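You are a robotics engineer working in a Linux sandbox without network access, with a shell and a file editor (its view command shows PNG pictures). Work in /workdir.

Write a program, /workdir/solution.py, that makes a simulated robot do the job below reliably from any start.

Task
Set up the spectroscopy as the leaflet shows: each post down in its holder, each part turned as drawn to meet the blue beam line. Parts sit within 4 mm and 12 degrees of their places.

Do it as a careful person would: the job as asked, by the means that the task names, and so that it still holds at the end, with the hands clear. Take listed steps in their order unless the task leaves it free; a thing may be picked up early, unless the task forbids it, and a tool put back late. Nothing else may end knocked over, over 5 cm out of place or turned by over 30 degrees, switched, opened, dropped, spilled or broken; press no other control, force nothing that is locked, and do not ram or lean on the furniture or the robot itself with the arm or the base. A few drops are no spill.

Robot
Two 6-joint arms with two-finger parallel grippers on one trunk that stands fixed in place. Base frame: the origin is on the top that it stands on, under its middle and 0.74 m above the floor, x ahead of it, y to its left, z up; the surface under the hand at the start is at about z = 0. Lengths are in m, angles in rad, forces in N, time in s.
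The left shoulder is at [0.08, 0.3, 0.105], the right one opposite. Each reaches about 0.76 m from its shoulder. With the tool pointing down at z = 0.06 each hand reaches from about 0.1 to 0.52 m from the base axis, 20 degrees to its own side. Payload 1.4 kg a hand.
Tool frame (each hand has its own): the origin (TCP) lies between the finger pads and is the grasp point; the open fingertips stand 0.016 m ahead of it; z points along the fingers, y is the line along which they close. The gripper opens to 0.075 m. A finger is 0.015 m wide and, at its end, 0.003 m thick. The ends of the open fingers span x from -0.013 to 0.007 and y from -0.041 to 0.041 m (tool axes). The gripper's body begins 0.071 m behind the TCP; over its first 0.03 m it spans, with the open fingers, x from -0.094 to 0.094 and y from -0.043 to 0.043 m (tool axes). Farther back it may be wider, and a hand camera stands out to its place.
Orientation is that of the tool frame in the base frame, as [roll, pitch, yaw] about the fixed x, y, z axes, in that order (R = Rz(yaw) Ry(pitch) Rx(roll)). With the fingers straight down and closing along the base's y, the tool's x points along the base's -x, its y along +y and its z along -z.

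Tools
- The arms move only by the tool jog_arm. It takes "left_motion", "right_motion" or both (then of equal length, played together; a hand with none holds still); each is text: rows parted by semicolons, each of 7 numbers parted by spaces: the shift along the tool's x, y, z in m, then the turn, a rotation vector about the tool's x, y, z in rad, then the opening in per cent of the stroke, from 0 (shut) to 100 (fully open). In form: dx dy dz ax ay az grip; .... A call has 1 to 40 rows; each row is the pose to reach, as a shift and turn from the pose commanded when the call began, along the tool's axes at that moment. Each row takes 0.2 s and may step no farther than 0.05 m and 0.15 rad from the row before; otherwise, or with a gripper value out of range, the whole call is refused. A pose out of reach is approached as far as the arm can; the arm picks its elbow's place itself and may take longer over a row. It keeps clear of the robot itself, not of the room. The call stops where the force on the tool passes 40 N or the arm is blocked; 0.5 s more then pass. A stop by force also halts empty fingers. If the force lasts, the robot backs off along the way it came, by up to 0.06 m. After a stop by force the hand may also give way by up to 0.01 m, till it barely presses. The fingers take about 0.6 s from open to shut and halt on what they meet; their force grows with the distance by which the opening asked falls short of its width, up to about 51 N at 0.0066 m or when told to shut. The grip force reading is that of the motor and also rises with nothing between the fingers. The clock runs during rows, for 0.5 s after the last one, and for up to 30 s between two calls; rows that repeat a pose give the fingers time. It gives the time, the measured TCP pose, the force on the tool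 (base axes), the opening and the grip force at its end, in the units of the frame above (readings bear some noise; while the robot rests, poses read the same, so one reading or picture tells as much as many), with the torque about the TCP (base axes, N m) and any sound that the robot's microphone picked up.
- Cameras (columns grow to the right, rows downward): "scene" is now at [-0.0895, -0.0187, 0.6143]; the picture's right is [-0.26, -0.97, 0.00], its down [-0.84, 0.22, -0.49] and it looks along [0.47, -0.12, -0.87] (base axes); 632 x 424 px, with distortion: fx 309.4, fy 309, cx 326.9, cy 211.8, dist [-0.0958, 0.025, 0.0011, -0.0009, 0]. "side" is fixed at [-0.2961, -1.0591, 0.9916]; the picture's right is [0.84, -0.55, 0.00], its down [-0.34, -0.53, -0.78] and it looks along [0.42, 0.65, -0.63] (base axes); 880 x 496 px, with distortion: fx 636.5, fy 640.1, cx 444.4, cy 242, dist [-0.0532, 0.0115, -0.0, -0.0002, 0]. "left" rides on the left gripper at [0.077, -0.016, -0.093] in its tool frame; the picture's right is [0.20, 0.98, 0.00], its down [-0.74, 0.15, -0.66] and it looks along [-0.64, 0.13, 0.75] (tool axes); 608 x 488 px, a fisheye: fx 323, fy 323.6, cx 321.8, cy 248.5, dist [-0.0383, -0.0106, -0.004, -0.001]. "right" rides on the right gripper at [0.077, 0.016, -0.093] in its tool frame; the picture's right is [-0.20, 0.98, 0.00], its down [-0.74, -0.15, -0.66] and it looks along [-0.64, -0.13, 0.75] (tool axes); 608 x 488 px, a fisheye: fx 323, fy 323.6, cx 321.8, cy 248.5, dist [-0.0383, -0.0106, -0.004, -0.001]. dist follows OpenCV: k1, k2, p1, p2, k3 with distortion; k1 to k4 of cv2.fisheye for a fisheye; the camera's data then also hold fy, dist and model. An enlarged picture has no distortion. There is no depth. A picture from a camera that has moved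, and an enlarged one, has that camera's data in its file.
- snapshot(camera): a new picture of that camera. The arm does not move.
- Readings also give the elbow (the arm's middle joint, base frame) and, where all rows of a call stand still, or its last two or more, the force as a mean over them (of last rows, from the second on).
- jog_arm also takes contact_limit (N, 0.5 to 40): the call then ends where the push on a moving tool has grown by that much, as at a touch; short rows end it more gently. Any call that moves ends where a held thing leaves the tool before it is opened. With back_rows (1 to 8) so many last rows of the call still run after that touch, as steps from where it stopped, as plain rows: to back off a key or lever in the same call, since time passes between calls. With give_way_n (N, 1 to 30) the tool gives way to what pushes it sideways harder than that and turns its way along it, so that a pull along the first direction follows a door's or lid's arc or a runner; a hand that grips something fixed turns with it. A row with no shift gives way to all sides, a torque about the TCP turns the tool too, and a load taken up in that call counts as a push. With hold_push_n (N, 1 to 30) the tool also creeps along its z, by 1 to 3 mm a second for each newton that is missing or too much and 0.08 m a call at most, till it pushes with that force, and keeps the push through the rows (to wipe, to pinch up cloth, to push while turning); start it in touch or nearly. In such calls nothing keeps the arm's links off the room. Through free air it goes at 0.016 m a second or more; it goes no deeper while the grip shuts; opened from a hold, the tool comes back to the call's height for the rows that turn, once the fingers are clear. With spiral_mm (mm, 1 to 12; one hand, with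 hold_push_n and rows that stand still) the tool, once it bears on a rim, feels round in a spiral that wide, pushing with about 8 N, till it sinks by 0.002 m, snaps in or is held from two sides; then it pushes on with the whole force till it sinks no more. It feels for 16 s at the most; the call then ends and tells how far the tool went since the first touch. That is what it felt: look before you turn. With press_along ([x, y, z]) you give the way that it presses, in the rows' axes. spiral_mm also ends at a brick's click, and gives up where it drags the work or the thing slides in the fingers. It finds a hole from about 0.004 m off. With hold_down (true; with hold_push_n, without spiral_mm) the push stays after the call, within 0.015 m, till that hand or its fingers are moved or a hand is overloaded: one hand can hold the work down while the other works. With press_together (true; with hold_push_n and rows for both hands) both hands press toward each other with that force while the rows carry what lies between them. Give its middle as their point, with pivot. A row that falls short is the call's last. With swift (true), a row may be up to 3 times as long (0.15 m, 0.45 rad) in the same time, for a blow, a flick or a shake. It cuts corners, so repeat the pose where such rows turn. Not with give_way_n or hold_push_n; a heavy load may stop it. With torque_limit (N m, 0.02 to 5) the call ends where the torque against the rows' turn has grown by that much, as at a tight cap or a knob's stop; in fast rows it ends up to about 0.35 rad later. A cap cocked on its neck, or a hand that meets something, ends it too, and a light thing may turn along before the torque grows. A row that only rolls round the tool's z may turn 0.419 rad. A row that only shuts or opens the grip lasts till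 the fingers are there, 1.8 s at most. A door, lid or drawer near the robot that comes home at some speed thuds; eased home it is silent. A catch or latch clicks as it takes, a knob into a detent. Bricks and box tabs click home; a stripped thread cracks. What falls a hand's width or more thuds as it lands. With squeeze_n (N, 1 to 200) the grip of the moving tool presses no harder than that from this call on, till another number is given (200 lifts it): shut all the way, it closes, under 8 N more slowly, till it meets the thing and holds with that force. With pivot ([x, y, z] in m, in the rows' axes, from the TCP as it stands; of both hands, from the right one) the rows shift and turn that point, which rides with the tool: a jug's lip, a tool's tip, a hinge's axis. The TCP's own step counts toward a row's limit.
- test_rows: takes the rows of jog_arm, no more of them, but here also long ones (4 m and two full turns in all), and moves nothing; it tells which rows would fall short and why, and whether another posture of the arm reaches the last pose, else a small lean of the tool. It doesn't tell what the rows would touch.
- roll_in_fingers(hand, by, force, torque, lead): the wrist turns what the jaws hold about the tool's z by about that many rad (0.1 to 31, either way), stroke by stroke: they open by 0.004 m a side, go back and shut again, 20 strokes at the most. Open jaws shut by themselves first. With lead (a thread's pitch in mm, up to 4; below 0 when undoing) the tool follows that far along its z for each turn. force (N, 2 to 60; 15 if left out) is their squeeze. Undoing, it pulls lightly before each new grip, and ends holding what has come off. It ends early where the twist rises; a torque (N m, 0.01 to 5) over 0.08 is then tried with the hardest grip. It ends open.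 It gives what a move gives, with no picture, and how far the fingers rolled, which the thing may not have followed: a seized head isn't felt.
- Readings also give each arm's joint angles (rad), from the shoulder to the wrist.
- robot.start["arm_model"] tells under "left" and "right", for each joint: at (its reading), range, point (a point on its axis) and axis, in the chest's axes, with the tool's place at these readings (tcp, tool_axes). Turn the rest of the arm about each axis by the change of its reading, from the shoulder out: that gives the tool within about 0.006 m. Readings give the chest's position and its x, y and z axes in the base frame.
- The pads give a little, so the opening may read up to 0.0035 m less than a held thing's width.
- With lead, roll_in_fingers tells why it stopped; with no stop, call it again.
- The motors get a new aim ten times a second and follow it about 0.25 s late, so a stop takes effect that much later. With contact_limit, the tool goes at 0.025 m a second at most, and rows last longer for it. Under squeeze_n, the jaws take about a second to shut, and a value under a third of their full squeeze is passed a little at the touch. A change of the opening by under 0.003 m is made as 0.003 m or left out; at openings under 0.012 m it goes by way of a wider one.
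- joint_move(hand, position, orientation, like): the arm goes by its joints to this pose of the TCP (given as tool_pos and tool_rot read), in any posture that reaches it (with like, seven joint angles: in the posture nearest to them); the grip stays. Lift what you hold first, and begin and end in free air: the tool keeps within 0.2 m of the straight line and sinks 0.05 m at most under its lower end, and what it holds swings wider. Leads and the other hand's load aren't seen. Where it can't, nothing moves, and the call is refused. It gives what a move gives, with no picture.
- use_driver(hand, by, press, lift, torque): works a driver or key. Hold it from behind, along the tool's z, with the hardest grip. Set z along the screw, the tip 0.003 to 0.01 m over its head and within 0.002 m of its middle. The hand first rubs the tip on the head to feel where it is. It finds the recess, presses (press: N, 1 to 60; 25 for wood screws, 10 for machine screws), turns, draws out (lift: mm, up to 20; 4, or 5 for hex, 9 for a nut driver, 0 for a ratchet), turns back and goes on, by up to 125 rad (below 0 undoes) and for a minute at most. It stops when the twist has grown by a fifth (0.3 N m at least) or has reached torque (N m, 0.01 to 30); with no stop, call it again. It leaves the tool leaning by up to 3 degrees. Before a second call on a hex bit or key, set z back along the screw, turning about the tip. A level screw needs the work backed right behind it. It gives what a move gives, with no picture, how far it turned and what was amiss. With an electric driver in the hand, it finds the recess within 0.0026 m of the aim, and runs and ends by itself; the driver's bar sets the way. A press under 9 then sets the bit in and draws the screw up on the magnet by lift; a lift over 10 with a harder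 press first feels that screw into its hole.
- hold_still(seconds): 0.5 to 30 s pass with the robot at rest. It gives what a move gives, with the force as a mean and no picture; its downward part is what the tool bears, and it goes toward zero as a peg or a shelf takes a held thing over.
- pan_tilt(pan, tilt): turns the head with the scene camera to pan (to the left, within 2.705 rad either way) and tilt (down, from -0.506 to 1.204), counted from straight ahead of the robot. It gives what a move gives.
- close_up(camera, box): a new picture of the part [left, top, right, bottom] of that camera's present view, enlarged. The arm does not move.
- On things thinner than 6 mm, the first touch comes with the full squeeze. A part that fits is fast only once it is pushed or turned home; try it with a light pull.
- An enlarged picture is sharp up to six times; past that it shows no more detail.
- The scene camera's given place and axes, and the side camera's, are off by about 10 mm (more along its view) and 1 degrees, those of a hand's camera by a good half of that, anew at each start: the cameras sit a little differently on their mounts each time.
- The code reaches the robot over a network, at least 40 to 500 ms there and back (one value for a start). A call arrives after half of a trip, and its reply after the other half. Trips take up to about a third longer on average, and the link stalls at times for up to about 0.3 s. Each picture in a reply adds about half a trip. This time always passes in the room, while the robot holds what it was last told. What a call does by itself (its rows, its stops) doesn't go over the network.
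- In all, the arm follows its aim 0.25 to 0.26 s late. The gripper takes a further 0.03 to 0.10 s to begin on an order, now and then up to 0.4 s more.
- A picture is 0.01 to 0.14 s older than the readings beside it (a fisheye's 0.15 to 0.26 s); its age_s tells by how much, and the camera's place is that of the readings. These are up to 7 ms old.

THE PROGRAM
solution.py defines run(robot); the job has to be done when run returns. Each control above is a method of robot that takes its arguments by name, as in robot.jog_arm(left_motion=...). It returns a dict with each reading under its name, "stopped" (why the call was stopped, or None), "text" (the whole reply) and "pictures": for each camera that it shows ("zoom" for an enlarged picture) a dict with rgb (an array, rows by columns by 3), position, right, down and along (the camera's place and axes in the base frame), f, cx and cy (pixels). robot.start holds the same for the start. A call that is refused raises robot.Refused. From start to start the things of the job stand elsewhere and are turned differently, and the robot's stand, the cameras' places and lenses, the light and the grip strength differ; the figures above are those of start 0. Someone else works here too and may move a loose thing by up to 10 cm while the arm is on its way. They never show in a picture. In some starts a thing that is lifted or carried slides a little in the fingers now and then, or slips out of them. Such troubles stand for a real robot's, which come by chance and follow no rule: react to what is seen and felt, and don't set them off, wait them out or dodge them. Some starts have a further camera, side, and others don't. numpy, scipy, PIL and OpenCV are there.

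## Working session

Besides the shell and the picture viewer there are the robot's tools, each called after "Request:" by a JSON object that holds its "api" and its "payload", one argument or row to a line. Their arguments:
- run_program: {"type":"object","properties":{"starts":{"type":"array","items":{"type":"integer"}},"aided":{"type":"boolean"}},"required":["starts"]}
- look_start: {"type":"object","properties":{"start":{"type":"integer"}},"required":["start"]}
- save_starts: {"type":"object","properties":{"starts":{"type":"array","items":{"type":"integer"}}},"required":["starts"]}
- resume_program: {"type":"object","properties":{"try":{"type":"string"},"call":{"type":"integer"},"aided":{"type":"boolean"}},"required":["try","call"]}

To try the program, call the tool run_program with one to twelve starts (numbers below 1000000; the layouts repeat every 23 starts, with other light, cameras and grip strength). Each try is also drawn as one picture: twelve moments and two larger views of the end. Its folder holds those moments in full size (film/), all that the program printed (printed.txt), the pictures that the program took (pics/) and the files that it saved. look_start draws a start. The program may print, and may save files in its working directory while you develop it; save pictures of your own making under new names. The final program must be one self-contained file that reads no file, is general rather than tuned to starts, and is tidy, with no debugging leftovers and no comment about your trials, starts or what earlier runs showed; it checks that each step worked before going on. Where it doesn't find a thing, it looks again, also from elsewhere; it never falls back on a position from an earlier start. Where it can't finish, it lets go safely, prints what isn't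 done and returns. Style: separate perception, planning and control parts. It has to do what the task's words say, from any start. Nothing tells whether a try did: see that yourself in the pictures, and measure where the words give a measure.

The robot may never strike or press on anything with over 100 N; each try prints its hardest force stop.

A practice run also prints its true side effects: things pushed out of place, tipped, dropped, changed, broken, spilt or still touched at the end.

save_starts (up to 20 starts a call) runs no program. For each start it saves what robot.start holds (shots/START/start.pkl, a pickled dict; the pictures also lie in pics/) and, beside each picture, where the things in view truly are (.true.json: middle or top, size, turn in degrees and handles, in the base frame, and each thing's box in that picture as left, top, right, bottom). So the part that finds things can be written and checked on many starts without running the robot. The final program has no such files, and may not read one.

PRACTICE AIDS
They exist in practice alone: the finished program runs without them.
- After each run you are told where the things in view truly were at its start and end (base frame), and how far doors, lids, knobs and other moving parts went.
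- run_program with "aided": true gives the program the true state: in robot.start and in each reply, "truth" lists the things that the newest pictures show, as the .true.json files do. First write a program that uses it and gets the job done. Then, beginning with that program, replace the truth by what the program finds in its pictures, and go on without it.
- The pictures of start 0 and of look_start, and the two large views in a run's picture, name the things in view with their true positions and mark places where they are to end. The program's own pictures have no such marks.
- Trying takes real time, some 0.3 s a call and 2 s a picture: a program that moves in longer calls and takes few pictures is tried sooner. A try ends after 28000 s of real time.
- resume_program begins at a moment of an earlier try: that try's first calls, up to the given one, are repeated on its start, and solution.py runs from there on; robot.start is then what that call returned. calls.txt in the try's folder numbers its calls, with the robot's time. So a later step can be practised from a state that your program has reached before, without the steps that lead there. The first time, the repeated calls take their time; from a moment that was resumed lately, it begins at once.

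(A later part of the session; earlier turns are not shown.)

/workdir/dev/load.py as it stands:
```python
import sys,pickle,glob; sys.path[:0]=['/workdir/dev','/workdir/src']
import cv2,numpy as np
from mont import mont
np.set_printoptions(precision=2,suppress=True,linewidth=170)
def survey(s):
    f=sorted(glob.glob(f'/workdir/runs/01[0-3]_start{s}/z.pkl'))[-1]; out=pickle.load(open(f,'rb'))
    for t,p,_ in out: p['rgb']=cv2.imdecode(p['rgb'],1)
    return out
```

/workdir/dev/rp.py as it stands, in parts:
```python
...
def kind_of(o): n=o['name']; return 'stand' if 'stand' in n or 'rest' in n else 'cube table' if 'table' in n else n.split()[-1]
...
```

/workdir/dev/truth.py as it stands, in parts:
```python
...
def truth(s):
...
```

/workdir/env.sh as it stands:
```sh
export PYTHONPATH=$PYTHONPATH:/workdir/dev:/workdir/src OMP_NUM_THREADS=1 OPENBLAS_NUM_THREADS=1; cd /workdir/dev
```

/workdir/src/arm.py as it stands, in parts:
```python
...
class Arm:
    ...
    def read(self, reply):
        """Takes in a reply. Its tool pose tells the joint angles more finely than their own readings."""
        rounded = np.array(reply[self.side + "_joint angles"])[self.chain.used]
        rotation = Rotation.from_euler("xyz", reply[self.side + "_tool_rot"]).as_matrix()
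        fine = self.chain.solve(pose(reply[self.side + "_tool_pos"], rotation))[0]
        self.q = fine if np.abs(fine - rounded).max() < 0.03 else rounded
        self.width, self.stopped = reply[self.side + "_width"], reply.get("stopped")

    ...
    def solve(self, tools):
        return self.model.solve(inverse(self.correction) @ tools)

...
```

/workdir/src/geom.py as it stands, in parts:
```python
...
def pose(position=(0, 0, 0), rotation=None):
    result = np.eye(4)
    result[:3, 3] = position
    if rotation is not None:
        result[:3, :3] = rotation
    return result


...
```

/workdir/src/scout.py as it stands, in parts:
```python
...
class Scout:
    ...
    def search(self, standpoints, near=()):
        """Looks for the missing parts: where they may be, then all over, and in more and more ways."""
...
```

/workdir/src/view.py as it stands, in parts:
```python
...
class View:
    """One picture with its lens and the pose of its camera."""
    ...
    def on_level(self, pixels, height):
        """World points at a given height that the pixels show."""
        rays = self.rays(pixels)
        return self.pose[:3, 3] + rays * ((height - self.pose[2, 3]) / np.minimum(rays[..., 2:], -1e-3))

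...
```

View /workdir/pics/a.png

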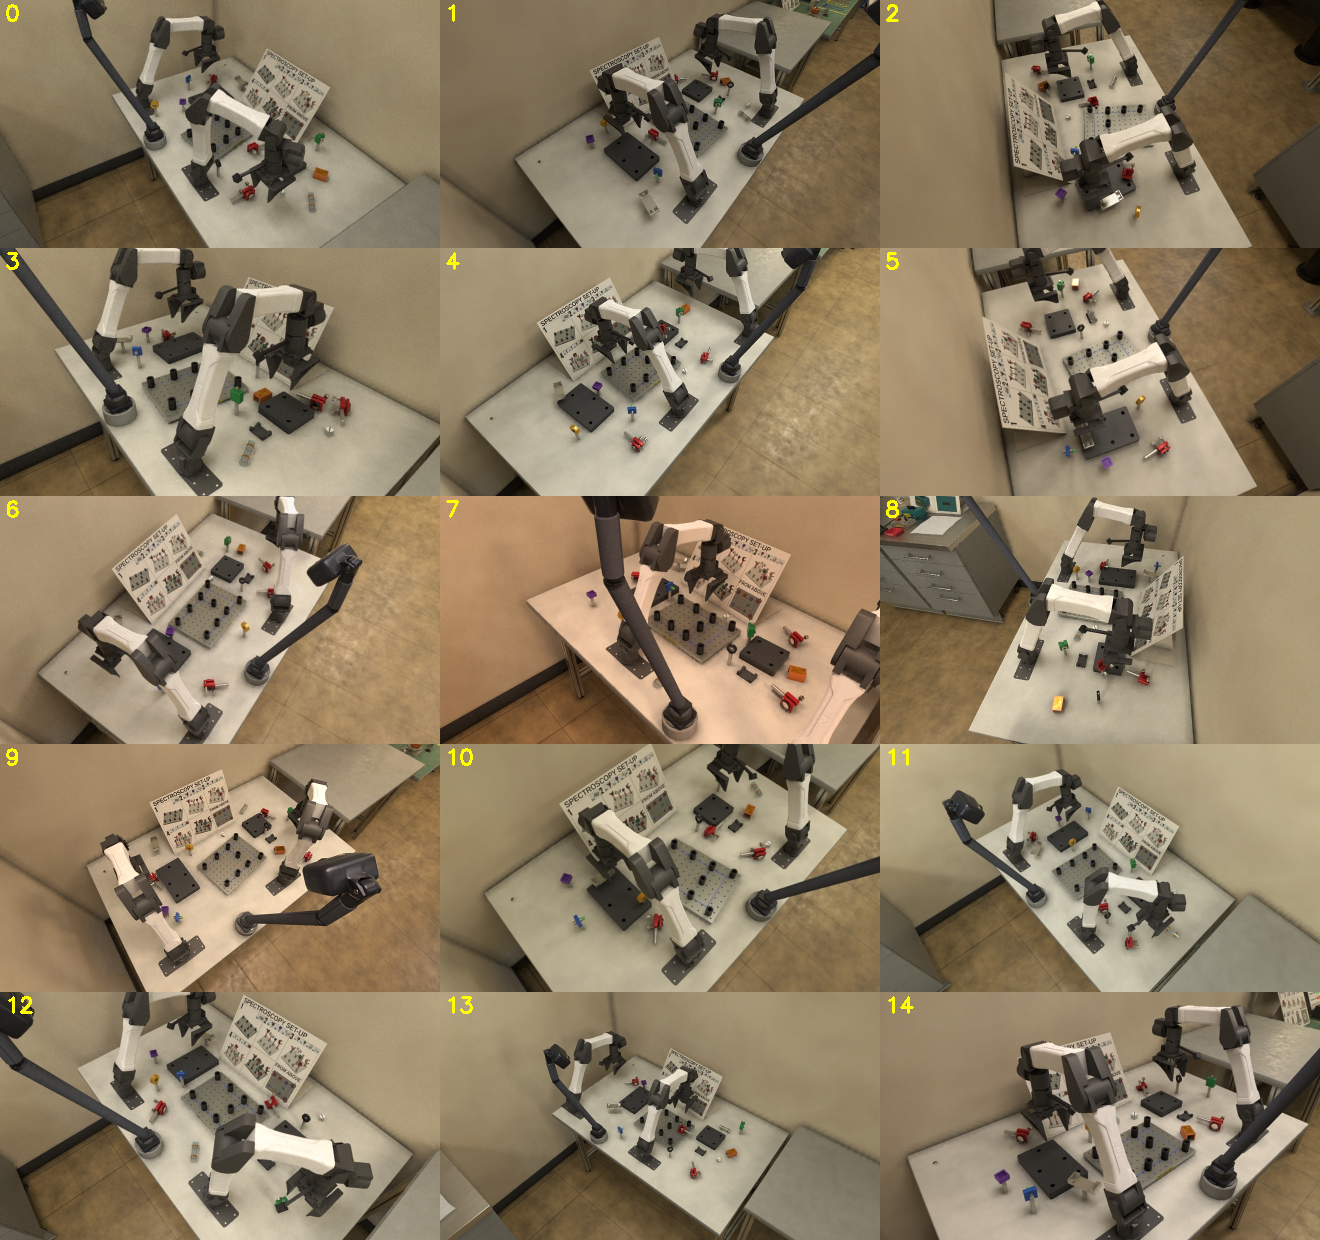

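```bash
. /workdir/env.sh; cat > x3.py <<'E'
import cv2,glob,numpy as np,os
ims=[cv2.imread(f'/workdir/shots/{s}/pics/000_side.png') for s in (18,10,9,13)]
cv2.imwrite('/workdir/pics/a.png',np.vstack([np.hstack(ims[:2]),np.hstack(ims[2:])])); print(ims[0].shape)
E
python x3.py; sed -n 1,75p ../src/view.py
```

```text
(496, 880, 3)
from shape import *
#--
# ======================================================================
# Perception, part 1: pictures and their cameras
# ======================================================================

PLUS, SQUARE = cv2.getStructuringElement(cv2.MORPH_CROSS, (3, 3)), np.ones((5, 5), np.uint8)
# A lens blurs the light itself, so edges lie truest in that, not in the picture's values.
LIGHT = np.linspace(0, 1, 256, dtype=np.float32) ** 2.2 + 0.02


class View:
    """One picture with its lens and the pose of its camera."""

    def __init__(self, picture):
        self.rgb = np.ascontiguousarray(picture["rgb"])
        self.size = self.rgb.shape[1::-1]
        self.focal = np.array([picture["f"], picture.get("fy", picture["f"])], float)
        self.centre = np.array([picture["cx"], picture["cy"]], float) - 0.5
        self.lens = picture.get("model") if picture.get("dist") is not None else None
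        self.dist = np.asarray(picture["dist"], float) if self.lens else None
        left, _, right = np.linalg.svd(np.array([picture[k] for k in ("right", "down", "along")], float).T)
        self.stated = pose(picture["position"], left @ right)
        self.pose, self.on_dots = self.stated, False
        self.open, self.openings = np.full(self.rgb.shape[:2], 255, np.uint8), 0

    def pixels(self, local):
        """Pixels of points given in the camera's frame."""
        x, y, z = local[..., 0], local[..., 1], local[..., 2]
        k = self.dist
        if self.lens == "fisheye":
            r = np.hypot(x, y) + 1e-12
            t = np.minimum(np.arctan2(r, z), 1.45)
            t2 = t * t
            scale = t * (1 + t2 * (k[0] + t2 * (k[1] + t2 * (k[2] + t2 * k[3])))) / r
            x, y = x * scale, y * scale
        else:
            z = np.maximum(z, 1e-3)
            x, y = x / z, y / z
            if self.lens:
                r2 = np.minimum(x * x + y * y, 4.0)
                scale = 1 + r2 * (k[0] + r2 * (k[1] + r2 * k[4]))
                x, y = (x * scale + 2 * k[2] * x * y + k[3] * (r2 + 2 * x * x),
                        y * scale + k[2] * (r2 + 2 * y * y) + 2 * k[3] * x * y)
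        return np.stack([x, y], -1) * self.focal + self.centre

    def project(self, points):
        return self.pixels(apply(inverse(self.pose), points))

    def rays(self, pixels):
        """Unit directions of pixels, in the world."""
        flat = np.asarray(pixels, float).reshape(-1, 1, 2)
        matrix = np.array([[self.focal[0], 0, self.centre[0]], [0, self.focal[1], self.centre[1]], [0, 0, 1]])
        if self.lens == "fisheye":
            xy = cv2.fisheye.undistortPoints(flat, matrix, self.dist)
        else:
            xy = cv2.undistortPointsIter(flat, matrix, self.dist, None, None, (cv2.TERM_CRITERIA_COUNT, 20, 0))
        local = unit(np.c_[xy.reshape(-1, 2), np.ones(len(flat))])
        return (local @ self.pose[:3, :3].T).reshape(np.shape(pixels)[:-1] + (3,))

    def on_level(self, pixels, height):
        """World points at a given height that the pixels show."""
        rays = self.rays(pixels)
        return self.pose[:3, 3] + rays * ((height - self.pose[2, 3]) / np.minimum(rays[..., 2:], -1e-3))

    def inside(self, pixels, border=2):
        lit = self.lens != "fisheye" or np.linalg.norm(pixels - self.centre, axis=-1) < 1.02 * self.focal[0]
        return lit & np.all((pixels >= border) & (pixels <= np.array(self.size) - 1 - border), axis=-1)

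    def scale(self, point):
        """Pixels per metre at a point."""
        return self.focal[0] / np.linalg.norm(point - self.pose[:3, 3], axis=-1)

    @cached_property
    def white(self):
```

View /workdir/pics/a.png

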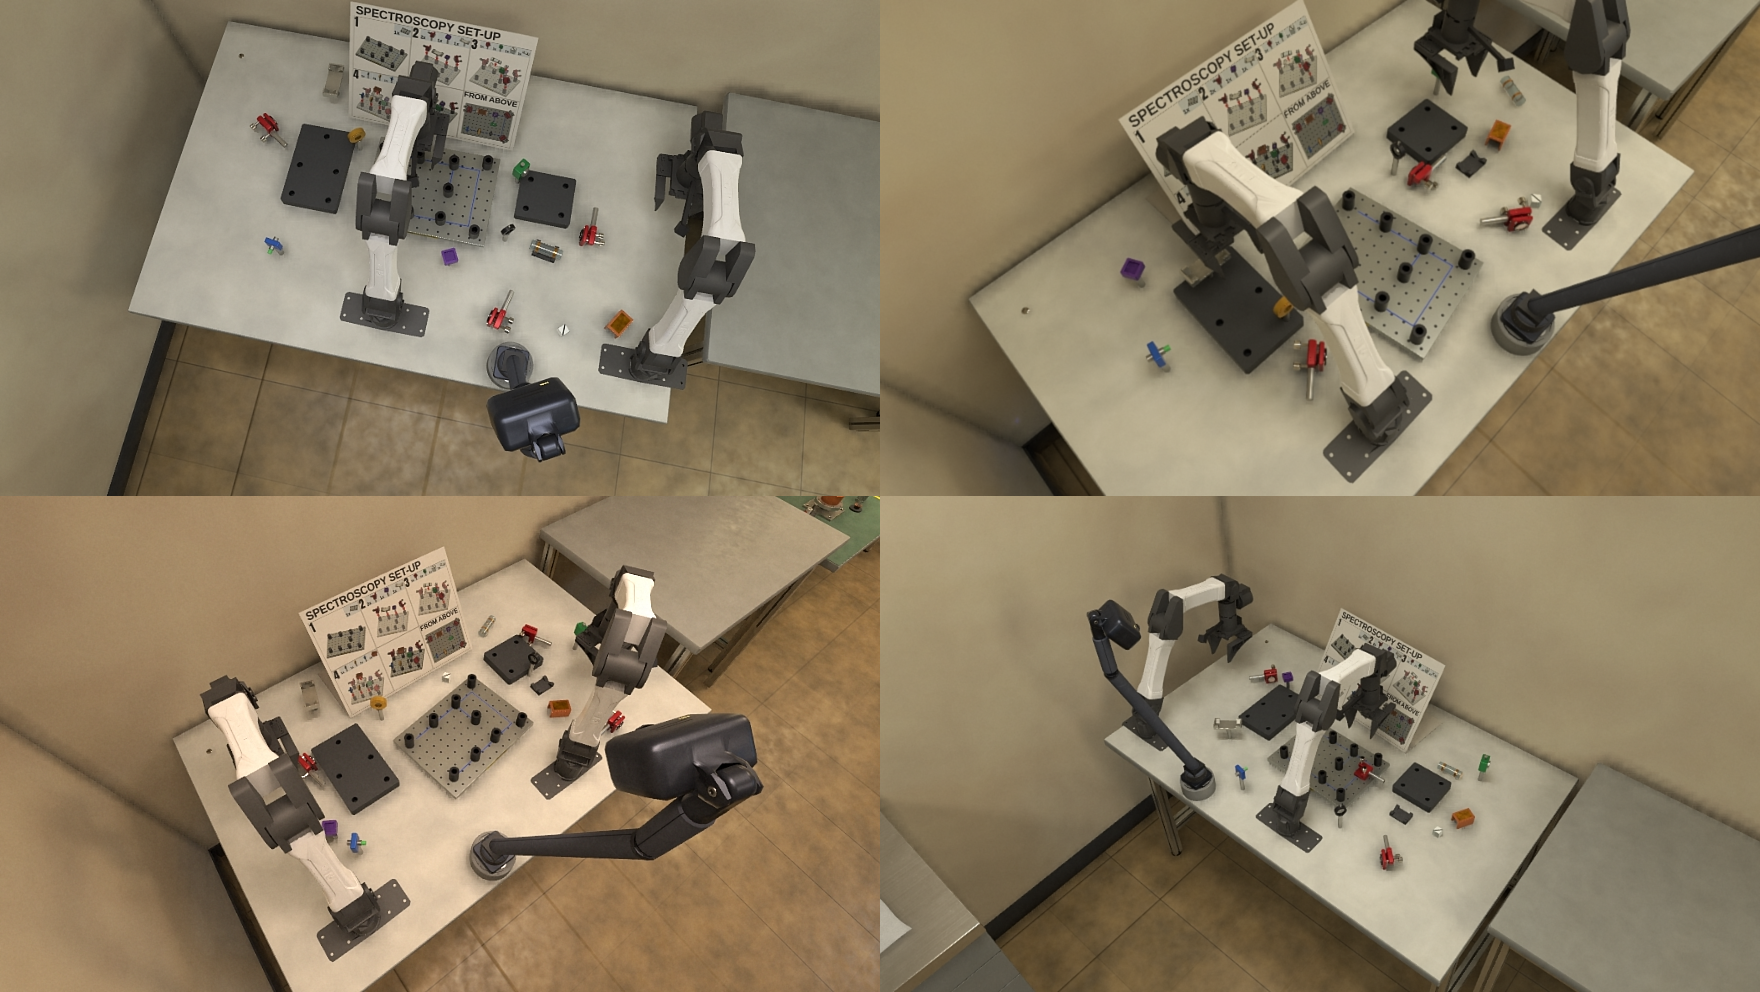

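```bash
. /workdir/env.sh; cat > x3.py <<'E'
from rp import *
np.set_printoptions(precision=3,suppress=True)
P={18:dict(bl=(229,22),fl=(129,309),fr=(667,421),br=(697,106),gb=(728,93),gf=(703,356)),
9:dict(bl=(174,242),br=(524,64),fr=(711,213),gb=(543,35),gf=(699,151),gr=(850,41)),
13:dict(fl=(226,243),br=(698,283),fr=(558,486),gb=(724,268),gf=(613,433))}
rays={}
for s,p in P.items():
    v=View(pickle.load(open(f'/workdir/shots/{s}/start.pkl','rb'))['pictures']['side']); T=truth(s)
    st=[o['centre'] for o in T if 'optics stand' in o['name']]; ref=min(st,key=lambda c:c[1])*np.array([1,1,0]); print(s,np.array(st),[o['centre'] for o in T if 'leaflet' in o['name']])
    for k,px in p.items():
        if k[0]!='g': print('  ',k,v.on_level(np.array(px,float),0)-ref)
        else: rays.setdefault(k,[]).append((v.pose[:3,3]-ref,v.rays(np.array(px,float))))
for k,R in rays.items():
    if len(R)>1:
        A=sum(np.eye(3)-np.outer(d,d) for o,d in R); b=sum((np.eye(3)-np.outer(d,d))@o for o,d in R); x=np.linalg.solve(A,b); print(k,x,[np.linalg.norm(np.cross(x-o,d)) for o,d in R])
for s in range(23):
    T=truth(s); st=sorted([o['centre'] for o in T if 'optics stand' in o['name']],key=lambda c:c[1]); ps=np.array([o['centre'] for o in T if kind_of(o) in KINDS]); ref=st[0] if st[0][1]<0 else st[0]+np.array([.033,-.552,0])
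    print(s,np.array(st)[:,:2].ravel(),'rest',[np.round(np.array(o['centre'])-ref,3)[:2] for o in T if 'rest' in o['name']],'leaf',[np.round(np.array(o['centre'])-ref,3)[:2] for o in T if 'leaflet' in o['name']],'parts',(ps-ref).min(0)[:2],(ps-ref).max(0)[:2])
E
python x3.py
```

```text
18 [[ 0.375  0.535  0.013]
 [ 0.408 -0.017  0.013]] [[0.619, 0.288, 0.133]]
   bl [0.323 0.908 0.   ]
   fl [-0.466  0.914  0.   ]
   fr [-0.47  -0.342  0.   ]
   br [ 0.319 -0.342  0.   ]
9 [[ 0.375  0.135  0.013]
 [ 0.408 -0.417  0.013]] []
   bl [0.333 0.907 0.   ]
   br [ 0.31  -0.322  0.   ]
   fr [-0.464 -0.328  0.   ]
13 [[ 0.408 -0.517  0.013]
 [ 0.375  0.035  0.013]] [[0.611, -0.201, 0.133]]
   fl [-0.452  0.899  0.   ]
   br [ 0.337 -0.352  0.   ]
   fr [-0.462 -0.349  0.   ]
gb [ 0.323 -0.394  0.089] [np.float64(0.01038681080055714), np.float64(0.011948843170674035), np.float64(0.02025766662361051)]
gf [-0.322 -0.386  0.087] [np.float64(0.010802131113532999), np.float64(0.0030708541321028565), np.float64(0.011389648770352546)]
0 [ 0.408 -0.417  0.375  0.135] rest [array([-0.118, -0.008])] leaf [] parts [-0.327 -0.207] [0.17  0.707]
1 [ 0.423 -0.203  0.375  0.335] rest [array([-0.133, -0.022])] leaf [] parts [-0.295 -0.174] [0.139 0.651]
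2 [ 0.408 -0.267  0.383  0.267] rest [array([-0.118, -0.008])] leaf [] parts [-0.228 -0.162] [0.149 0.683]
3 [ 0.408 -0.317  0.375  0.235] rest [array([-0.118, -0.008])] leaf [] parts [-0.236 -0.138] [0.122 0.698]
4 [ 0.407 -0.017  0.375  0.535] rest [] leaf [array([0.213, 0.279])] parts [-0.294 -0.224] [0.12  0.669]
5 [ 0.408 -0.217  0.375  0.335] rest [array([-0.153,  0.009])] leaf [] parts [-0.204 -0.224] [0.136 0.671]
6 [ 0.408 -0.417  0.375  0.135] rest [array([-0.118, -0.008])] leaf [] parts [-0.309 -0.159] [0.199 0.681]
7 [ 0.401 -0.017  0.375  0.535] rest [] leaf [array([0.215, 0.32 ])] parts [-0.326 -0.142] [0.199 0.662]
8 [ 0.405 -0.248  0.375  0.285] rest [array([-0.115, -0.027])] leaf [] parts [-0.262 -0.225] [0.189 0.631]
9 [ 0.408 -0.417  0.375  0.135] rest [array([-0.118, -0.008])] leaf [] parts [-0.321 -0.191] [0.192 0.679]
10 [ 0.408 -0.217  0.375  0.335] rest [array([-0.118, -0.008])] leaf [] parts [-0.267 -0.238] [0.131 0.709]
11 [ 0.408 -0.317  0.375  0.235] rest [array([-0.118, -0.008])] leaf [] parts [-0.24  -0.246] [0.163 0.667]
12 [ 0.408 -0.317  0.375  0.235] rest [array([-0.118, -0.008])] leaf [] parts [-0.313 -0.151] [0.188 0.683]
13 [ 0.408 -0.517  0.375  0.035] rest [] leaf [array([0.203, 0.316])] parts [-0.325 -0.155] [0.142 0.699]
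14 [ 0.408 -0.217  0.375  0.335] rest [array([-0.118, -0.008])] leaf [] parts [-0.21  -0.219] [0.184 0.705]
15 [ 0.408 -0.217  0.371  0.328] rest [array([-0.112,  0.   ])] leaf [] parts [-0.299 -0.168] [0.213 0.709]
16 [ 0.408 -0.117  0.375  0.435] rest [array([-0.118, -0.008])] leaf [] parts [-0.266 -0.217] [0.157 0.733]
17 [ 0.408 -0.517] rest [array([-0.118, -0.008])] leaf [array([0.203, 0.189])] parts [-0.284 -0.14 ] [0.153 0.683]
18 [ 0.408 -0.017  0.375  0.535] rest [] leaf [array([0.211, 0.305])] parts [-0.305 -0.212] [0.18  0.688]
19 [ 0.358 -0.368  0.325  0.185] rest [array([-0.118, -0.007])] leaf [] parts [-0.264 -0.15 ] [0.209 0.683]
20 [ 0.408 -0.117  0.375  0.435] rest [array([-0.118, -0.008])] leaf [] parts [-0.282 -0.165] [0.236 0.659]
21 [ 0.352 -0.349  0.325  0.185] rest [array([-0.112, -0.026])] leaf [] parts [-0.31  -0.179] [0.143 0.712]
22 [ 0.408 -0.317  0.375  0.235] rest [array([-0.118, -0.008])] leaf [] parts [-0.307 -0.119] [0.163 0.706]
```

```bash
. /workdir/env.sh; cat ../src/fit.py | sed -n 20,148p; grep -n "def rival_fit" -A28 ../src/world.py; cd ../runs; for r in 02[34]_*; do awk -v r=$r '/ closed /{k=$0; sub(/.*closed /,"",k); sub(/ width.*/,"",k); n=0} / down to/{n++} /inhand/{ if ($0 ~ /SLID/) print r,k,"pecks",n,"prev",p,"|",$0; p=$0; sub(/.*inhand /,"",p); p=substr(p,6,4)}' $r/log.txt | sed 's/\[ *[0-9]* *[0-9]*\]   inhand//' ; done | cut -c5-140 | awk '{c[$1]++; if (c[$1]<=9) print}'
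```

```text
        along = np.clip(rays @ (balls[:, :3] - eye).T, 0, depth[:, None])
        distance = ((balls[:, :3] - eye) ** 2).sum(1) - 2 * along * (rays @ (balls[:, :3] - eye).T) + along ** 2
        behind = (distance < balls[:, 3] ** 2).any(1) & ~result
        if is_thing and behind.any():
            back = inverse(blocker.pose)
            behind[behind] = blocker.shape.hides(apply(back, points[behind]), apply(back, eye), blocker.halo)
        result |= behind
    return result


class EdgeMatches:
    """For each edge point of a shape in sight, the picture's edges along its normal."""

    def __init__(self, view, shape, where, reach, blockers):
        numbers, contour = shape.seen_edges(apply(inverse(where), view.pose[:3, 3]))
        points = apply(where, shape.edge[numbers])
        pixels = view.project(points)
        tangent = view.project(points + MM * shape.edge_along[numbers] @ where[:3, :3].T) - pixels
        length = np.minimum(np.linalg.norm(tangent, axis=1) / (MM * view.scale(points)), 1)
        weight = length * np.where(contour, 1.0, 0.6 * shape.edge_sharp[numbers])
        keep = (length > 0.2) & ~hidden(view, points, blockers)
        self.in_sight = weight[keep].sum() / (weight.sum() + 1e-9)
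        self.points, self.pixels, self.weight = shape.edge[numbers[keep]], pixels[keep], weight[keep]
        self.normal = unit(tangent[keep])[:, ::-1] * (1, -1)
        _, tensor, floor = layers(view)
        steps = np.arange(-np.ceil(reach) - 1, np.ceil(reach) + 1.1)
        spots = self.pixels[:, None] + steps[:, None] * self.normal[:, None]
        profile = across(sample(tensor, spots), self.normal[:, :1], self.normal[:, 1:])
        before, here, after = profile[:, :-2], profile[:, 1:-1], profile[:, 2:]
        peak = np.maximum(np.where((here > before) & (here >= after), here, 0) - floor, 0)
        bend = np.maximum(2 * here - before - after, 1e-9)
        self.offset = steps[1:-1] + np.clip(0.5 * (after - before) / bend, -0.5, 0.5)
        self.clear, self.strong = peak / (peak + floor), peak / (peak + 0.08)

    def met(self, spread):
        """How well each point is met by an edge, and how well it would be by chance."""
        met = [(self.clear * np.exp(-0.5 * (self.offset / spread - at) ** 2)).max(1, initial=0)
               for at in (0, -5, -3.5, 3.5, 5)]
        return met[0], np.mean(met[1:], axis=0)

    def length_met(self, spread):
        """The length of the picture's edges that are explained, and that of the shape's; overlaps count once."""
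        met, chance = self.met(spread)
        apart = (self.pixels[:, None] - self.pixels).astype(np.float32)
        aside = (apart * self.normal[:, None]).sum(2)
        crowd = np.exp(-(apart ** 2).sum(2) / 72 - aside ** 2 / 9) * (self.normal @ self.normal.T) ** 2
        return (met - 0.5 * chance - 0.15) @ (1 / crowd.sum(1)), (1 / crowd.sum(1)).sum()

    def share_met(self, spread):
        """The share of the edges that are met beyond chance, all directions counting about alike."""
        met, chance = self.met(spread)
        angles = np.arctan2(self.normal[:, 1], self.normal[:, 0])
        weights = self.weight * np.cos(angles - np.arange(6)[:, None] * np.pi / 6) ** 10
        counts = weights.sum(1) / (weights.sum() + 1e-9)
        chance = 0.6 * chance @ weights.T / (weights.sum(1) + 1e-9)
        shares = np.maximum(weights @ met / (weights.sum(1) + 1e-9) - chance, 0) / (1 - chance)
        return float(np.average((shares + 0.02) ** 0.3, weights=counts ** 0.25 + 1e-9) ** (1 / 0.3))


def pose_error(where, reference, middle):
    """Shift of a shape's middle and its turn, from a reference pose, in the world's axes."""
    return np.r_[apply(where, middle) - apply(reference, middle), turn_vector(where[:3, :3] @ reference[:3, :3].T)]


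def belief(reference, shifts, turns, axes=np.eye(3)):
    """A pose that is expected, with its information matrix from the spreads along and about the axes."""
    frame = np.kron(np.eye(2), axes)
    return reference, frame @ np.diag(np.r_[shifts * np.ones(3), turns * np.ones(3)] ** -2.0) @ frame.T


def fit_pose(view, shape, where, beliefs, blockers, reach=4 * MM):
    """Moves a shape till its edges lie on the picture's. Gives the pose and its information matrix."""
    first = max(reach * view.scale(apply(where, shape.middle)), 2.5)
    for pixel_reach in np.r_[np.geomspace(first, 2, 2 + int(np.log(first / 2) / 0.45)), 2]:
        matches = EdgeMatches(view, shape, where, pixel_reach, blockers)
        spread = pixel_reach / 2.5
        for _ in range(3):
            centre, points = apply(where, shape.middle), apply(where, matches.points)
            pixels = view.project(points + 1e-4 * np.r_[[np.zeros(3)], np.eye(3)][:, None])
            slope = (((pixels[1:] - pixels[0]) * matches.normal).sum(2) / 1e-4).T
            slope = np.c_[slope, np.cross(points - centre, slope)]
            miss = matches.offset - ((pixels[0] - matches.pixels) * matches.normal).sum(1, keepdims=True)
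            vote = (matches.clear * (0.15 + matches.strong) * np.exp(-0.5 * (miss / spread) ** 2)) ** 2
            total = vote.sum(1) + 1e-12
            weight = 0.5 * matches.weight * np.sqrt(total) / (np.sqrt(total) + 0.15) / (1 + spread ** 2)
            information = slope.T @ (slope * weight[:, None])
            pull = slope.T @ (weight * (vote * miss).sum(1) / total)
            nearer = np.r_[centre - view.pose[:3, 3], 0, 0, 0] * SIZE_DOUBT / (shape.radius * view.scale(centre))
            unsure = np.eye(6) - np.outer(information @ nearer, nearer) / (1 + nearer @ information @ nearer)
            information, pull = unsure @ information, unsure @ pull
            for reference, strength in beliefs:
                information = information + strength
                pull = pull - strength @ pose_error(where, reference, shape.middle)
            step = np.linalg.solve(information + np.diag([3e3] * 3 + [5] * 3), pull)
            where = shifted(turned_about(where, centre, turn(step[3:])), step[:3])
    return where, information


def edge_spread(view, shape, where):
    return np.clip(0.5 * MM * view.scale(apply(where, shape.middle)), 0.8, 2.0)


def likeness(view, shape, where, blockers):
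    """How well the picture bears a pose out, from 0 to 1, and the share of the shape that is in sight."""
    spread = edge_spread(view, shape, where)
    matches = EdgeMatches(view, shape, where, 6 * spread, blockers)
    numbers, slant = shape.seen_skin(apply(inverse(where), view.pose[:3, 3]))
    points = apply(where, shape.skin[numbers])
    weight = slant * PAINT_WEIGHTS[shape.skin_paint[numbers]] * ~hidden(view, points, blockers)
    fits = view.paints(sample(layers(view)[0], view.project(points))[None])
    fits = fits[shape.skin_paint[numbers], 0, np.arange(len(numbers))]
    paint = float(fits @ weight / (weight.sum() + 1e-9))
    return matches.share_met(spread) * paint * ramp(matches.in_sight, 0.05, 0.3), matches.in_sight


def rival_fit(view, shape, where, starts, expected, blockers):
    """A fit from one of the starts that the picture bears out clearly better than the given pose, or None."""
    spread = edge_spread(view, shape, where)
    met, length = EdgeMatches(view, shape, where, 6 * spread, blockers).length_met(spread)
    least, best_gain, best = max(likeness(view, shape, where, blockers)[0], 0.25), 0.0, None
    for start in starts:
        fit = fit_pose(view, shape, start, [expected], blockers, 5 * MM)
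        if likeness(view, shape, fit[0], blockers)[0] > least:
            error = np.linalg.norm(pose_error(fit[0], where, shape.middle).reshape(2, 3), axis=1)
            gain = (EdgeMatches(view, shape, fit[0], 6 * spread, blockers).length_met(spread)[0] - met) / (length + 1)
            gain -= min(0.03 + error @ (6, 0.35), 0.2)
            if gain > best_gain:
                best_gain, best = gain, fit
    return best
start114 detector pecks 0 prev 0.50 |  0.22 0.59 SLID [ 3.2 -0.1  3.3] [ 0.1 -0.   0.1] v038_held
start114 detector pecks 0 prev 0.59 |  0.13 0.50 SLID [3.2 0.2 2.7] [-0.1  2.8  0.3] v039_held
start114 cube pecks 26 prev 0.56 |  0.25 0.52 SLID [ 3.3 -0.   2.3] [0.2 4.1 0.1] v104_held
start114 cube pecks 52 prev 0.41 |  0.47 0.53 SLID [0.8 0.1 0.3] [-0.3  4.3  0.2] v160_held
start114 cube pecks 78 prev 0.49 |  0.15 0.50 SLID [2.4 0.4 2.8] [-1.2 -1.  -1.3] v212_held
start114 jacket pecks 0 prev 0.81 |  0.56 0.61 SLID [-0.1 -0.1  2.8] [-0.2  3.4 -0.1] v306_held
start72 cradle pecks 0 prev 0.40 |  0.10 0.38 SLID [1.1 0.2 9.6] [ 0.3 -0.   0.1] v017_held
start72 cube pecks 2 prev 0.49 |  0.51 0.54 SLID [ 2.   0.1 -1.7] [ 0.5  3.3 -0.3] v081_held
start72 cube pecks 3 prev 0.54 |  0.40 0.42 SLID [-0.8 -0.1 -0. ] [-0.5 -3.4  0.3] v083_held
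start72 iris pecks 0 prev 0.58 |  0.59 0.62 SLID [-0.6 -0.  -1.2] [-0.4 -0.5 -0.1] v128_held
start72 waveplate pecks 0 prev 0.55 |  0.16 0.74 SLID [2.9 0.7 5.9] [-0.4  0.9  0.3] v134_held
start74 cell pecks 1 prev 0.50 |  0.46 0.51 SLID [-0.3 -0.1  0.2] [ 0.  -3.5  0.2] v076_held
start74 cell pecks 2 prev 0.51 |  0.42 0.52 SLID [-0.4 -0.2  0.3] [-0.2 -4.7 -0.3] v078_held
start74 collimator pecks 0 prev 0.60 |  0.17 0.65 SLID [2.2 0.1 0.8] [-0.  -3.1 -0.4] v096_held
start79 cube pecks 0 prev 0.57 |  0.36 0.43 SLID [-1.5 -0.2  3.3] [-0.5 -2.3 -0.1] v089_held
start79 cube pecks 2 prev 0.32 |  0.23 0.40 SLID [0.5 0.2 0.2] [ 0.6  2.3 -0.8] v096_held
start80 cube pecks 0 prev 0.58 |  0.48 0.51 SLID [-0.4 -0.1 -3.8] [-0.5  1.  -0.3] v045_held
start80 cube pecks 19 prev 0.49 |  0.49 0.50 SLID [ 0.8  0.2 -1.4] [-0.8 -0.8  0.2] v086_held
start81 cradle pecks 0 prev 0.42 |  0.31 0.53 SLID [ 2.9  0.9 -8.9] [-0.7  0.6  1.9] v019_held
start81 cube pecks 0 prev 0.48 |  0.54 0.57 SLID [ 0.4  0.2 -2.1] [ 0.5  0.9 -0.4] v060_held
start94 cube pecks 0 prev 0.54 |  0.60 0.61 SLID [ 0.7 -0.1 -0.7] [ 0.2 -2.2 -0.1] v050_held
start83 mirror pecks 0 prev 0.47 |  0.13 0.47 SLID [1.4 0.1 5.7] [-0.2  1.6  0.2] v030_held
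start83 mirror pecks 0 prev 0.46 |  0.35 0.48 SLID [3.3 0.  1.4] [ 0.1  4.7 -0.5] v043_held
start83 jacket pecks 0 prev 0.75 |  0.43 0.66 SLID [0.2 0.2 3. ] [-0.3 -1.3  0.3] v117_held
start85 cube table pecks 0 prev 0.53 |  0.19 0.59 SLID [1.9 0.2 4.5] [-0.5  0.5 -0.1] v021_held
start85 cell pecks 0 prev 0.51 |  0.14 0.53 SLID [1.  0.4 4. ] [-0.1 -1.1  0.2] v072_held
start85 iris pecks 0 prev 0.54 |  0.74 0.75 SLID [-0.8  0.   1.6] [-0.2 -0.4  0.7] v079_held
start85 collimator pecks 0 prev 0.44 |  0.09 0.61 SLID [4.8 0.3 7.4] [-0.3  9.8  0.5] v094_held
start85 jacket pecks 0 prev 0.73 |  0.29 0.64 SLID [-6.9 -0.5 10.5] [ 0.6 -0.9  0.1] v104_held
start87 cube pecks 0 prev 0.50 |  0.50 0.53 SLID [ 2.2 -0.3 -1.5] [ 0.2  6.  -0.8] v070_held
start87 cube pecks 0 prev 0.53 |  0.44 0.49 SLID [ 1.4 -0.1 -0.7] [ 0.3  3.8 -0.7] v072_held
start87 cube pecks 1 prev 0.49 |  0.38 0.44 SLID [ 1.9 -0.2 -1.5] [ 0.3  3.4 -0.8] v074_held
start87 cube pecks 2 prev 0.44 |  0.30 0.33 SLID [ 7.1  0.  -7.1] [0.  0.2 0.3] v076_held
start87 cube pecks 6 prev 0.29 |  0.23 0.30 SLID [-5.6 -0.9  4.9] [-0.6  2.9 -0.4] v084_held
start87 cube pecks 0 prev 0.28 |  0.40 0.42 SLID [ 0.  -0.  -0.1] [-0.2 -2.6  0.3] v098_held
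start87 cube pecks 0 prev 0.59 |  0.64 0.66 SLID [ 0.2  0.2 -0.6] [-0.6  1.2 -0.1] v161_held
start88 cube pecks 0 prev 0.48 |  0.47 0.50 SLID [ 0.5 -0.2 -3.8] [ 0.4  0.1 -0.2] v046_held
```

```bash
. /workdir/env.sh; cat > x4.py <<'E'
import re,glob,numpy as np
S=[];Lg=[]
for f in sorted(glob.glob('/workdir/runs/02[34]_*/log.txt')):
    L=open(f).read().split('\n')
    for i,l in enumerate(L):
        m=re.search(r' mv (.) (\d+) d (\S+) err \[(.*?)\] \[(.*?)\] F \[(.*?)\]',l)
        if m and ' down to' not in L[i+1]:
            n,d=int(m[2]),float(m[3]); e=np.array(m[4].split(),float); F=np.array(m[6].split(),float)
            if n>=7 and d>0.5: (S if d<70 else Lg).append((np.linalg.norm(e),f[14:26],i+1,l[:130]))
for name,A in(('short',S),('long',Lg)):
    e=np.array([a[0] for a in A]); print(name,len(e),np.percentile(e,[50,90,99,99.7]).round(1))
for a in sorted(S,key=lambda a:-a[0]):
    if a[0]>5.5 and not(a[1]=='024_start87/' and 580<a[2]<680): print(a[1],a[2],a[3][14:])
E
python x4.py | head -70
```

```text
short 3825 [ 1.4  3.6 10.  18.6]
long 1242 [ 2.7  5.6 10.9 20.3]
024_start85/ 593  mv l 13 d 29.7 err [ 80.4 -17.8 -41.1] [ -5.5 -18.   -1.1] F [-2.8  3.5  3.7] w 28.3   
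024_start87/ 347  mv r 18 d 55.4 err [ 22.3 -22.9  46.1] [ 0.4 -7.2 -3.5] F [-0.6  2.1  1.5] w 59.5  !! stopped in row 7 (right hand)
024_start85/ 585  mv l 12 d 40.7 err [-17.7   8.5  11.6] [ 2.8  4.9 -0.1] F [-1.6  1.2  6.1] w 28.4   
024_start85/ 586  mv l 12 d 22.8 err [-20.7   3.4   8.8] [1.1 4.9 0.6] F [-2.4 -1.1  9.8] w 28.6   
024_start87/ 342  mv r 11 d 18.8 err [ 7.5 -2.3 20.2] [-1.6 -4.3 -0.1] F [-0.9  1.4  1.7] w 59.5  !! stopped in row 6 (right hand): t
024_start85/ 587  mv l 12 d 22.7 err [-19.4   3.2   8.1] [0.9 5.  0.8] F [-5.1 -1.7 13.5] w 28.8   
024_start87/ 344  mv r 11 d 17.9 err [ 7.7 -3.4 18.7] [-2.  -4.4  0.1] F [-0.1 -0.8  3.8] w 59.5  !! stopped in row 5 (right hand): t
024_start87/ 341  mv r 13 d 40.8 err [ 7.5 -2.4 17.1] [-1.5 -3.9 -0.2] F [-2.3  1.4  6.2] w 59.5   
024_start83/ 611  mv r 10 d 23.1 err [15.7 -4.   9.3] [-0.7 -2.5 -0.4] F [ 0.3 -0.3 -1. ] w 60.1   
024_start85/ 588  mv l 11 d 21.2 err [-15.7   4.2   8.7] [1.9 3.9 0.1] F [-6.9 -1.9 18.5] w 29.0   
024_start87/ 343  mv r 11 d 21.6 err [ 8.2 -3.8 15.5] [-1.9 -4.2  0.1] F [-3.4  3.3  8. ] w 59.5   
024_start83/ 588  mv l 12 d 29.9 err [ -0.7   4.8 -16.2] [1.9 0.6 0. ] F [-0.1 -1.  -1.7] w 51.0   
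023_start114 271  mv l 12 d 30.3 err [ -1.1   1.5 -14.8] [1.5 1.5 0.2] F [-0.6  3.9 -2.2] w 50.8   
024_start83/ 129  mv l 12 d 30.2 err [ -1.5   5.1 -12.8] [1.9 0.6 0.1] F [ 0.7 -0.2 -0.9] w 50.7   
024_start87/ 754  mv l 12 d 30.0 err [ -4.   -3.5 -12.2] [-1.4  1.6 -0.2] F [-1.7 -1.2 -1.9] w 50.7   
024_start84/ 866  mv l 16 d 31.1 err [ -1.8   2.1 -12.8] [0.6 2.  0.1] F [ 4.7  2.3 -0.1] w 11.5   
024_start84/ 283  mv r 15 d 38.6 err [ 2.3  0.3 12.8] [ 1.9 -0.9 -0.6] F [-0.3  2.4  0.7] w 62.5   
024_start85/ 121  mv l 12 d 30.0 err [ -2.3   6.3 -11.1] [2.3 0.8 0.1] F [ 1.  -0.5 -1.7] w 50.8   
023_start72/ 351  mv r 13 d 30.2 err [ -4.2   1.9 -11.6] [ 0.5  1.5 -0.2] F [ 0.4 -0.2  0.2] w 43.0   
023_start79/ 554  mv r 13 d 38.4 err [ 0.8  5.5 10.6] [ 2.  -0.7  0.1] F [-0.7 -0.8 -0.3] w 63.1   
024_start82/ 225  mv r 12 d 30.1 err [ -4.2  -2.2 -10.8] [-1.   1.3  0.1] F [ 5.5  3.3 -0.3] w 31.3   
024_start84/ 436  mv l 13 d 14.8 err [-8.   8.2  1.2] [ 1.6  1.5 -0.1] F [ 1.6 -1.5 -0.3] w 41.5   
023_start114 1372  mv r 12 d 30.2 err [-6.1  0.9 -9.6] [0.4 1.8 0.1] F [ 0.8  0.2 -0.2] w 13.0   
024_start85/ 671  mv r 12 d 29.8 err [-5.9 -1.2 -9.3] [-0.6  2.   0.4] F [ 0.6 -0.4 -1.9] w 52.7   
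023_start114 1404  mv l 12 d 30.1 err [-1.5  6.1 -8.9] [ 2.1  0.6 -0. ] F [-0.7 -0.5 -2.3] w 50.8   
024_start89/ 508  mv r 13 d 38.8 err [ 0.4  4.1 10. ] [ 2.4 -0.8  0.2] F [-0.3  1.3  0.4] w 62.7   
023_start80/ 259  mv r 15 d 38.8 err [ 1.3  0.1 10.6] [ 0.6 -1.4 -0.1] F [ 0.8 -0.2  0.8] w 62.6   
023_start72/ 380  mv l 12 d 29.9 err [-1.1  3.6 -9.8] [1.4 0.4 0.2] F [ 1.3 -1.7 -1.2] w 50.9   
024_start87/ 140  mv l 12 d 30.1 err [ -1.7   1.8 -10.2] [ 1.1  1.4 -0.3] F [ 0.  -0.9 -1.5] w 50.7   
024_start83/ 406  mv r 8 d 1.7 err [1.2 2.4 9.9] [ 0.2 -1.6  0. ] F [-0.9 -0.4 -1.1] w 13.7   
024_start83/ 192  mv l 12 d 22.5 err [-0.1  0.7 10.1] [-0.1  0.   0.1] F [-0.9 -0.2  0.5] w 35.4  !! stopped in row 7 (left hand): th
024_start89/ 287  mv r 12 d 30.1 err [-6.4  0.3 -7.7] [-0.2  1.8 -0.3] F [-0.1 -0.1 -1.2] w 51.0   
023_start81/ 254  mv l 15 d 38.5 err [ 2.5 -3.9  8.3] [-1.8 -0.9 -0. ] F [ 0.3 -0.7 -0.8] w 28.1   
024_start88/ 336  mv r 12 d 26.9 err [ 1.2  1.3 -9.3] [0.2 0.2 0.3] F [-0.7 -0.5 -0.4] w 19.6   
023_start79/ 216  mv l 9 d 8.5 err [-2.3 -2.  -8.9] [-0.1  1.3 -0.2] F [-6.5 -1.1 -1.8] w 48.3   
024_start86/ 669  mv r 13 d 31.7 err [-4.7  2.7 -7.3] [ 0.8  1.7 -0.2] F [ 3.2 -2.5 -0.5] w 34.8   
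024_start82/ 482  mv r 12 d 29.8 err [-1.7  3.2 -7.9] [1.  1.  0.4] F [-0.6  0.6 -1.3] w 35.4   
024_start86/ 672  mv r 9 d 36.0 err [-0.1 -2.1 -8.3] [-0.8 -1.3  0.3] F [ 0.4  0.1 -1.2] w 34.8   
024_start83/ 405  mv r 30 d 49.9 err [0.9 3.5 7.7] [ 0.3 -1.2  0.1] F [-5.  -0.2 -5.2] w 13.7   
023_start79/ 215  mv l 9 d 3.4 err [2.  1.4 8.1] [ 0.1 -0.9  0.2] F [-3.6 -0.9 -0.9] w 48.3   
024_start89/ 750  mv r 13 d 30.1 err [-6.8 -1.2 -4.8] [-0.4  1.5  0. ] F [ 0.7 -0.2 -2.5] w 35.0   
024_start88/ 639  mv l 12 d 30.0 err [-3.9  0.2 -7.3] [-0.1  1.3 -0.1] F [ 2.1  0.6 -0.8] w 12.9   
024_start85/ 316  mv l 12 d 30.4 err [-3.3 -1.  -7.5] [-0.3  1.1 -0.1] F [-0.2 -0.3 -2.1] w 43.4   
023_start80/ 189  mv r 14 d 38.0 err [1.9 3.7 7.1] [ 1.7 -0.9  0.4] F [ 1.3  1.1 -0.2] w 62.6   
024_start83/ 982  mv l 12 d 30.4 err [-0.9  1.4 -8. ] [0.8 0.2 0.2] F [-1.1  3.3 -3. ] w 34.8   
024_start83/ 912  mv l 12 d 30.1 err [-1.5  1.4 -7.9] [ 0.4  0.8 -0. ] F [-2.6  0.2 -2.9] w 14.4   
023_start78/ 66  mv l 11 d 12.2 err [-0.5 -2.2  7.8] [-0.4 -0.8 -0.3] F [ 1.  -0.2  1.5] w 75.0   
023_start81/ 307  mv l 12 d 12.1 err [ 1.2  0.3 -8. ] [0.4 0.5 0.1] F [ 2.4 -3.6  0.4] w 31.3   
024_start88/ 194  mv r 12 d 30.1 err [-3.   1.3 -7.4] [0.6 1.2 0.1] F [-1.7  1.4 -1.9] w 50.8   
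023_start81/ 602  mv r 12 d 30.1 err [-2.4 -1.8 -7.4] [-0.9  1.  -0.2] F [ 2.4 -0.7 -1.9] w 11.9   
024_start89/ 769  mv r 13 d 41.6 err [1.  3.  7.1] [ 1.2 -1.  -0.1] F [2.4 4.1 1.9] w 47.0   
023_start78/ 302  mv l 13 d 30.1 err [-3.3  1.8 -6.7] [0.6 1.3 0.3] F [-1.5  1.2 -1.8] w 11.7   
023_start114 274  mv l 8 d 16.5 err [-5.9  3.9 -2.8] [-0.6  0.1  0.5] F [ 0.8 -0.1 -2.6] w 50.8   
023_start81/ 372  mv r 13 d 30.0 err [-0.4 -5.3 -5.4] [-1.3  0.2 -0.1] F [-0.7 -0.8 -0.8] w 51.0   
024_start82/ 507  mv r 16 d 36.7 err [ 4.8 -0.8  5.8] [ 0.2 -1.7 -0.3] F [ 1.5 -1.8  0.7] w 48.5   
024_start85/ 352  mv r 11 d 10.2 err [ 0.2  0.9 -7.5] [-0.5  0.3  0. ] F [ 0.4 -1.5 -1.5] w 50.6   
023_start79/ 480  mv l 9 d 11.6 err [ 1.4 -2.3  7. ] [-0.8 -0.6 -0.1] F [ 0.5  1.  -0.9] w 60.0   
024_start82/ 559  mv r 12 d 30.1 err [-2.9  2.8 -6.3] [1.1 1.2 0.3] F [ 2.9 -1.5 -0.1] w 25.0   
024_start82/ 340  mv r 13 d 29.9 err [-2.1 -4.4 -5.6] [-1.5  0.3  0.1] F [ 1.7  1.5 -1.2] w 50.8   
024_start84/ 258  mv r 11 d 21.5 err [-1.8 -1.2 -7.1] [-0.9  0.6  0. ] F [-0.2  0.3 -1.4] w 50.5   
024_start89/ 523  mv r 13 d 30.0 err [-3.  -2.2 -6.4] [-0.4  1.  -0.1] F [3.7 1.3 0.7] w 26.6   
024_start83/ 133  mv l 10 d 46.2 err [-1.1 -2.4 -6.9] [-2.1  0.6 -0.2] F [ 0.7 -1.4 -1.2] w 50.7   
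024_start83/ 605  mv l 14 d 40.5 err [2.8 1.4 6.6] [-0.5 -1.2  0.3] F [-0.3  0.6 -0.2] w 62.8   
023_start81/ 287  mv l 14 d 41.6 err [ 0.6 -1.   7.2] [-0.6 -0.9 -0.1] F [ 0.  -0.1 -0.2] w 48.4   
023_start79/ 221  mv l 16 d 29.6 err [-1.   1.1 -7.1] [-0.1  0.9  0. ] F [-2.3 -1.1 -1.6] w 31.5   
024_start87/ 167  mv l 13 d 37.8 err [5.2 0.3 4.9] [ 0.2 -1.5 -0.4] F [ 0.7 -0.7 -0.6] w 62.9   
024_start83/ 217  mv l 12 d 30.1 err [-1.5 -0.8 -6.7] [-0.3  0.7 -0.1] F [-1.4 -0.6 -1.4] w 31.5   
023_start78/ 137  mv l 16 d 38.0 err [1.4 0.3 6.7] [-0.5 -1.3  0.4] F [-0.3 -0.8 -0.5] w 62.9   
```

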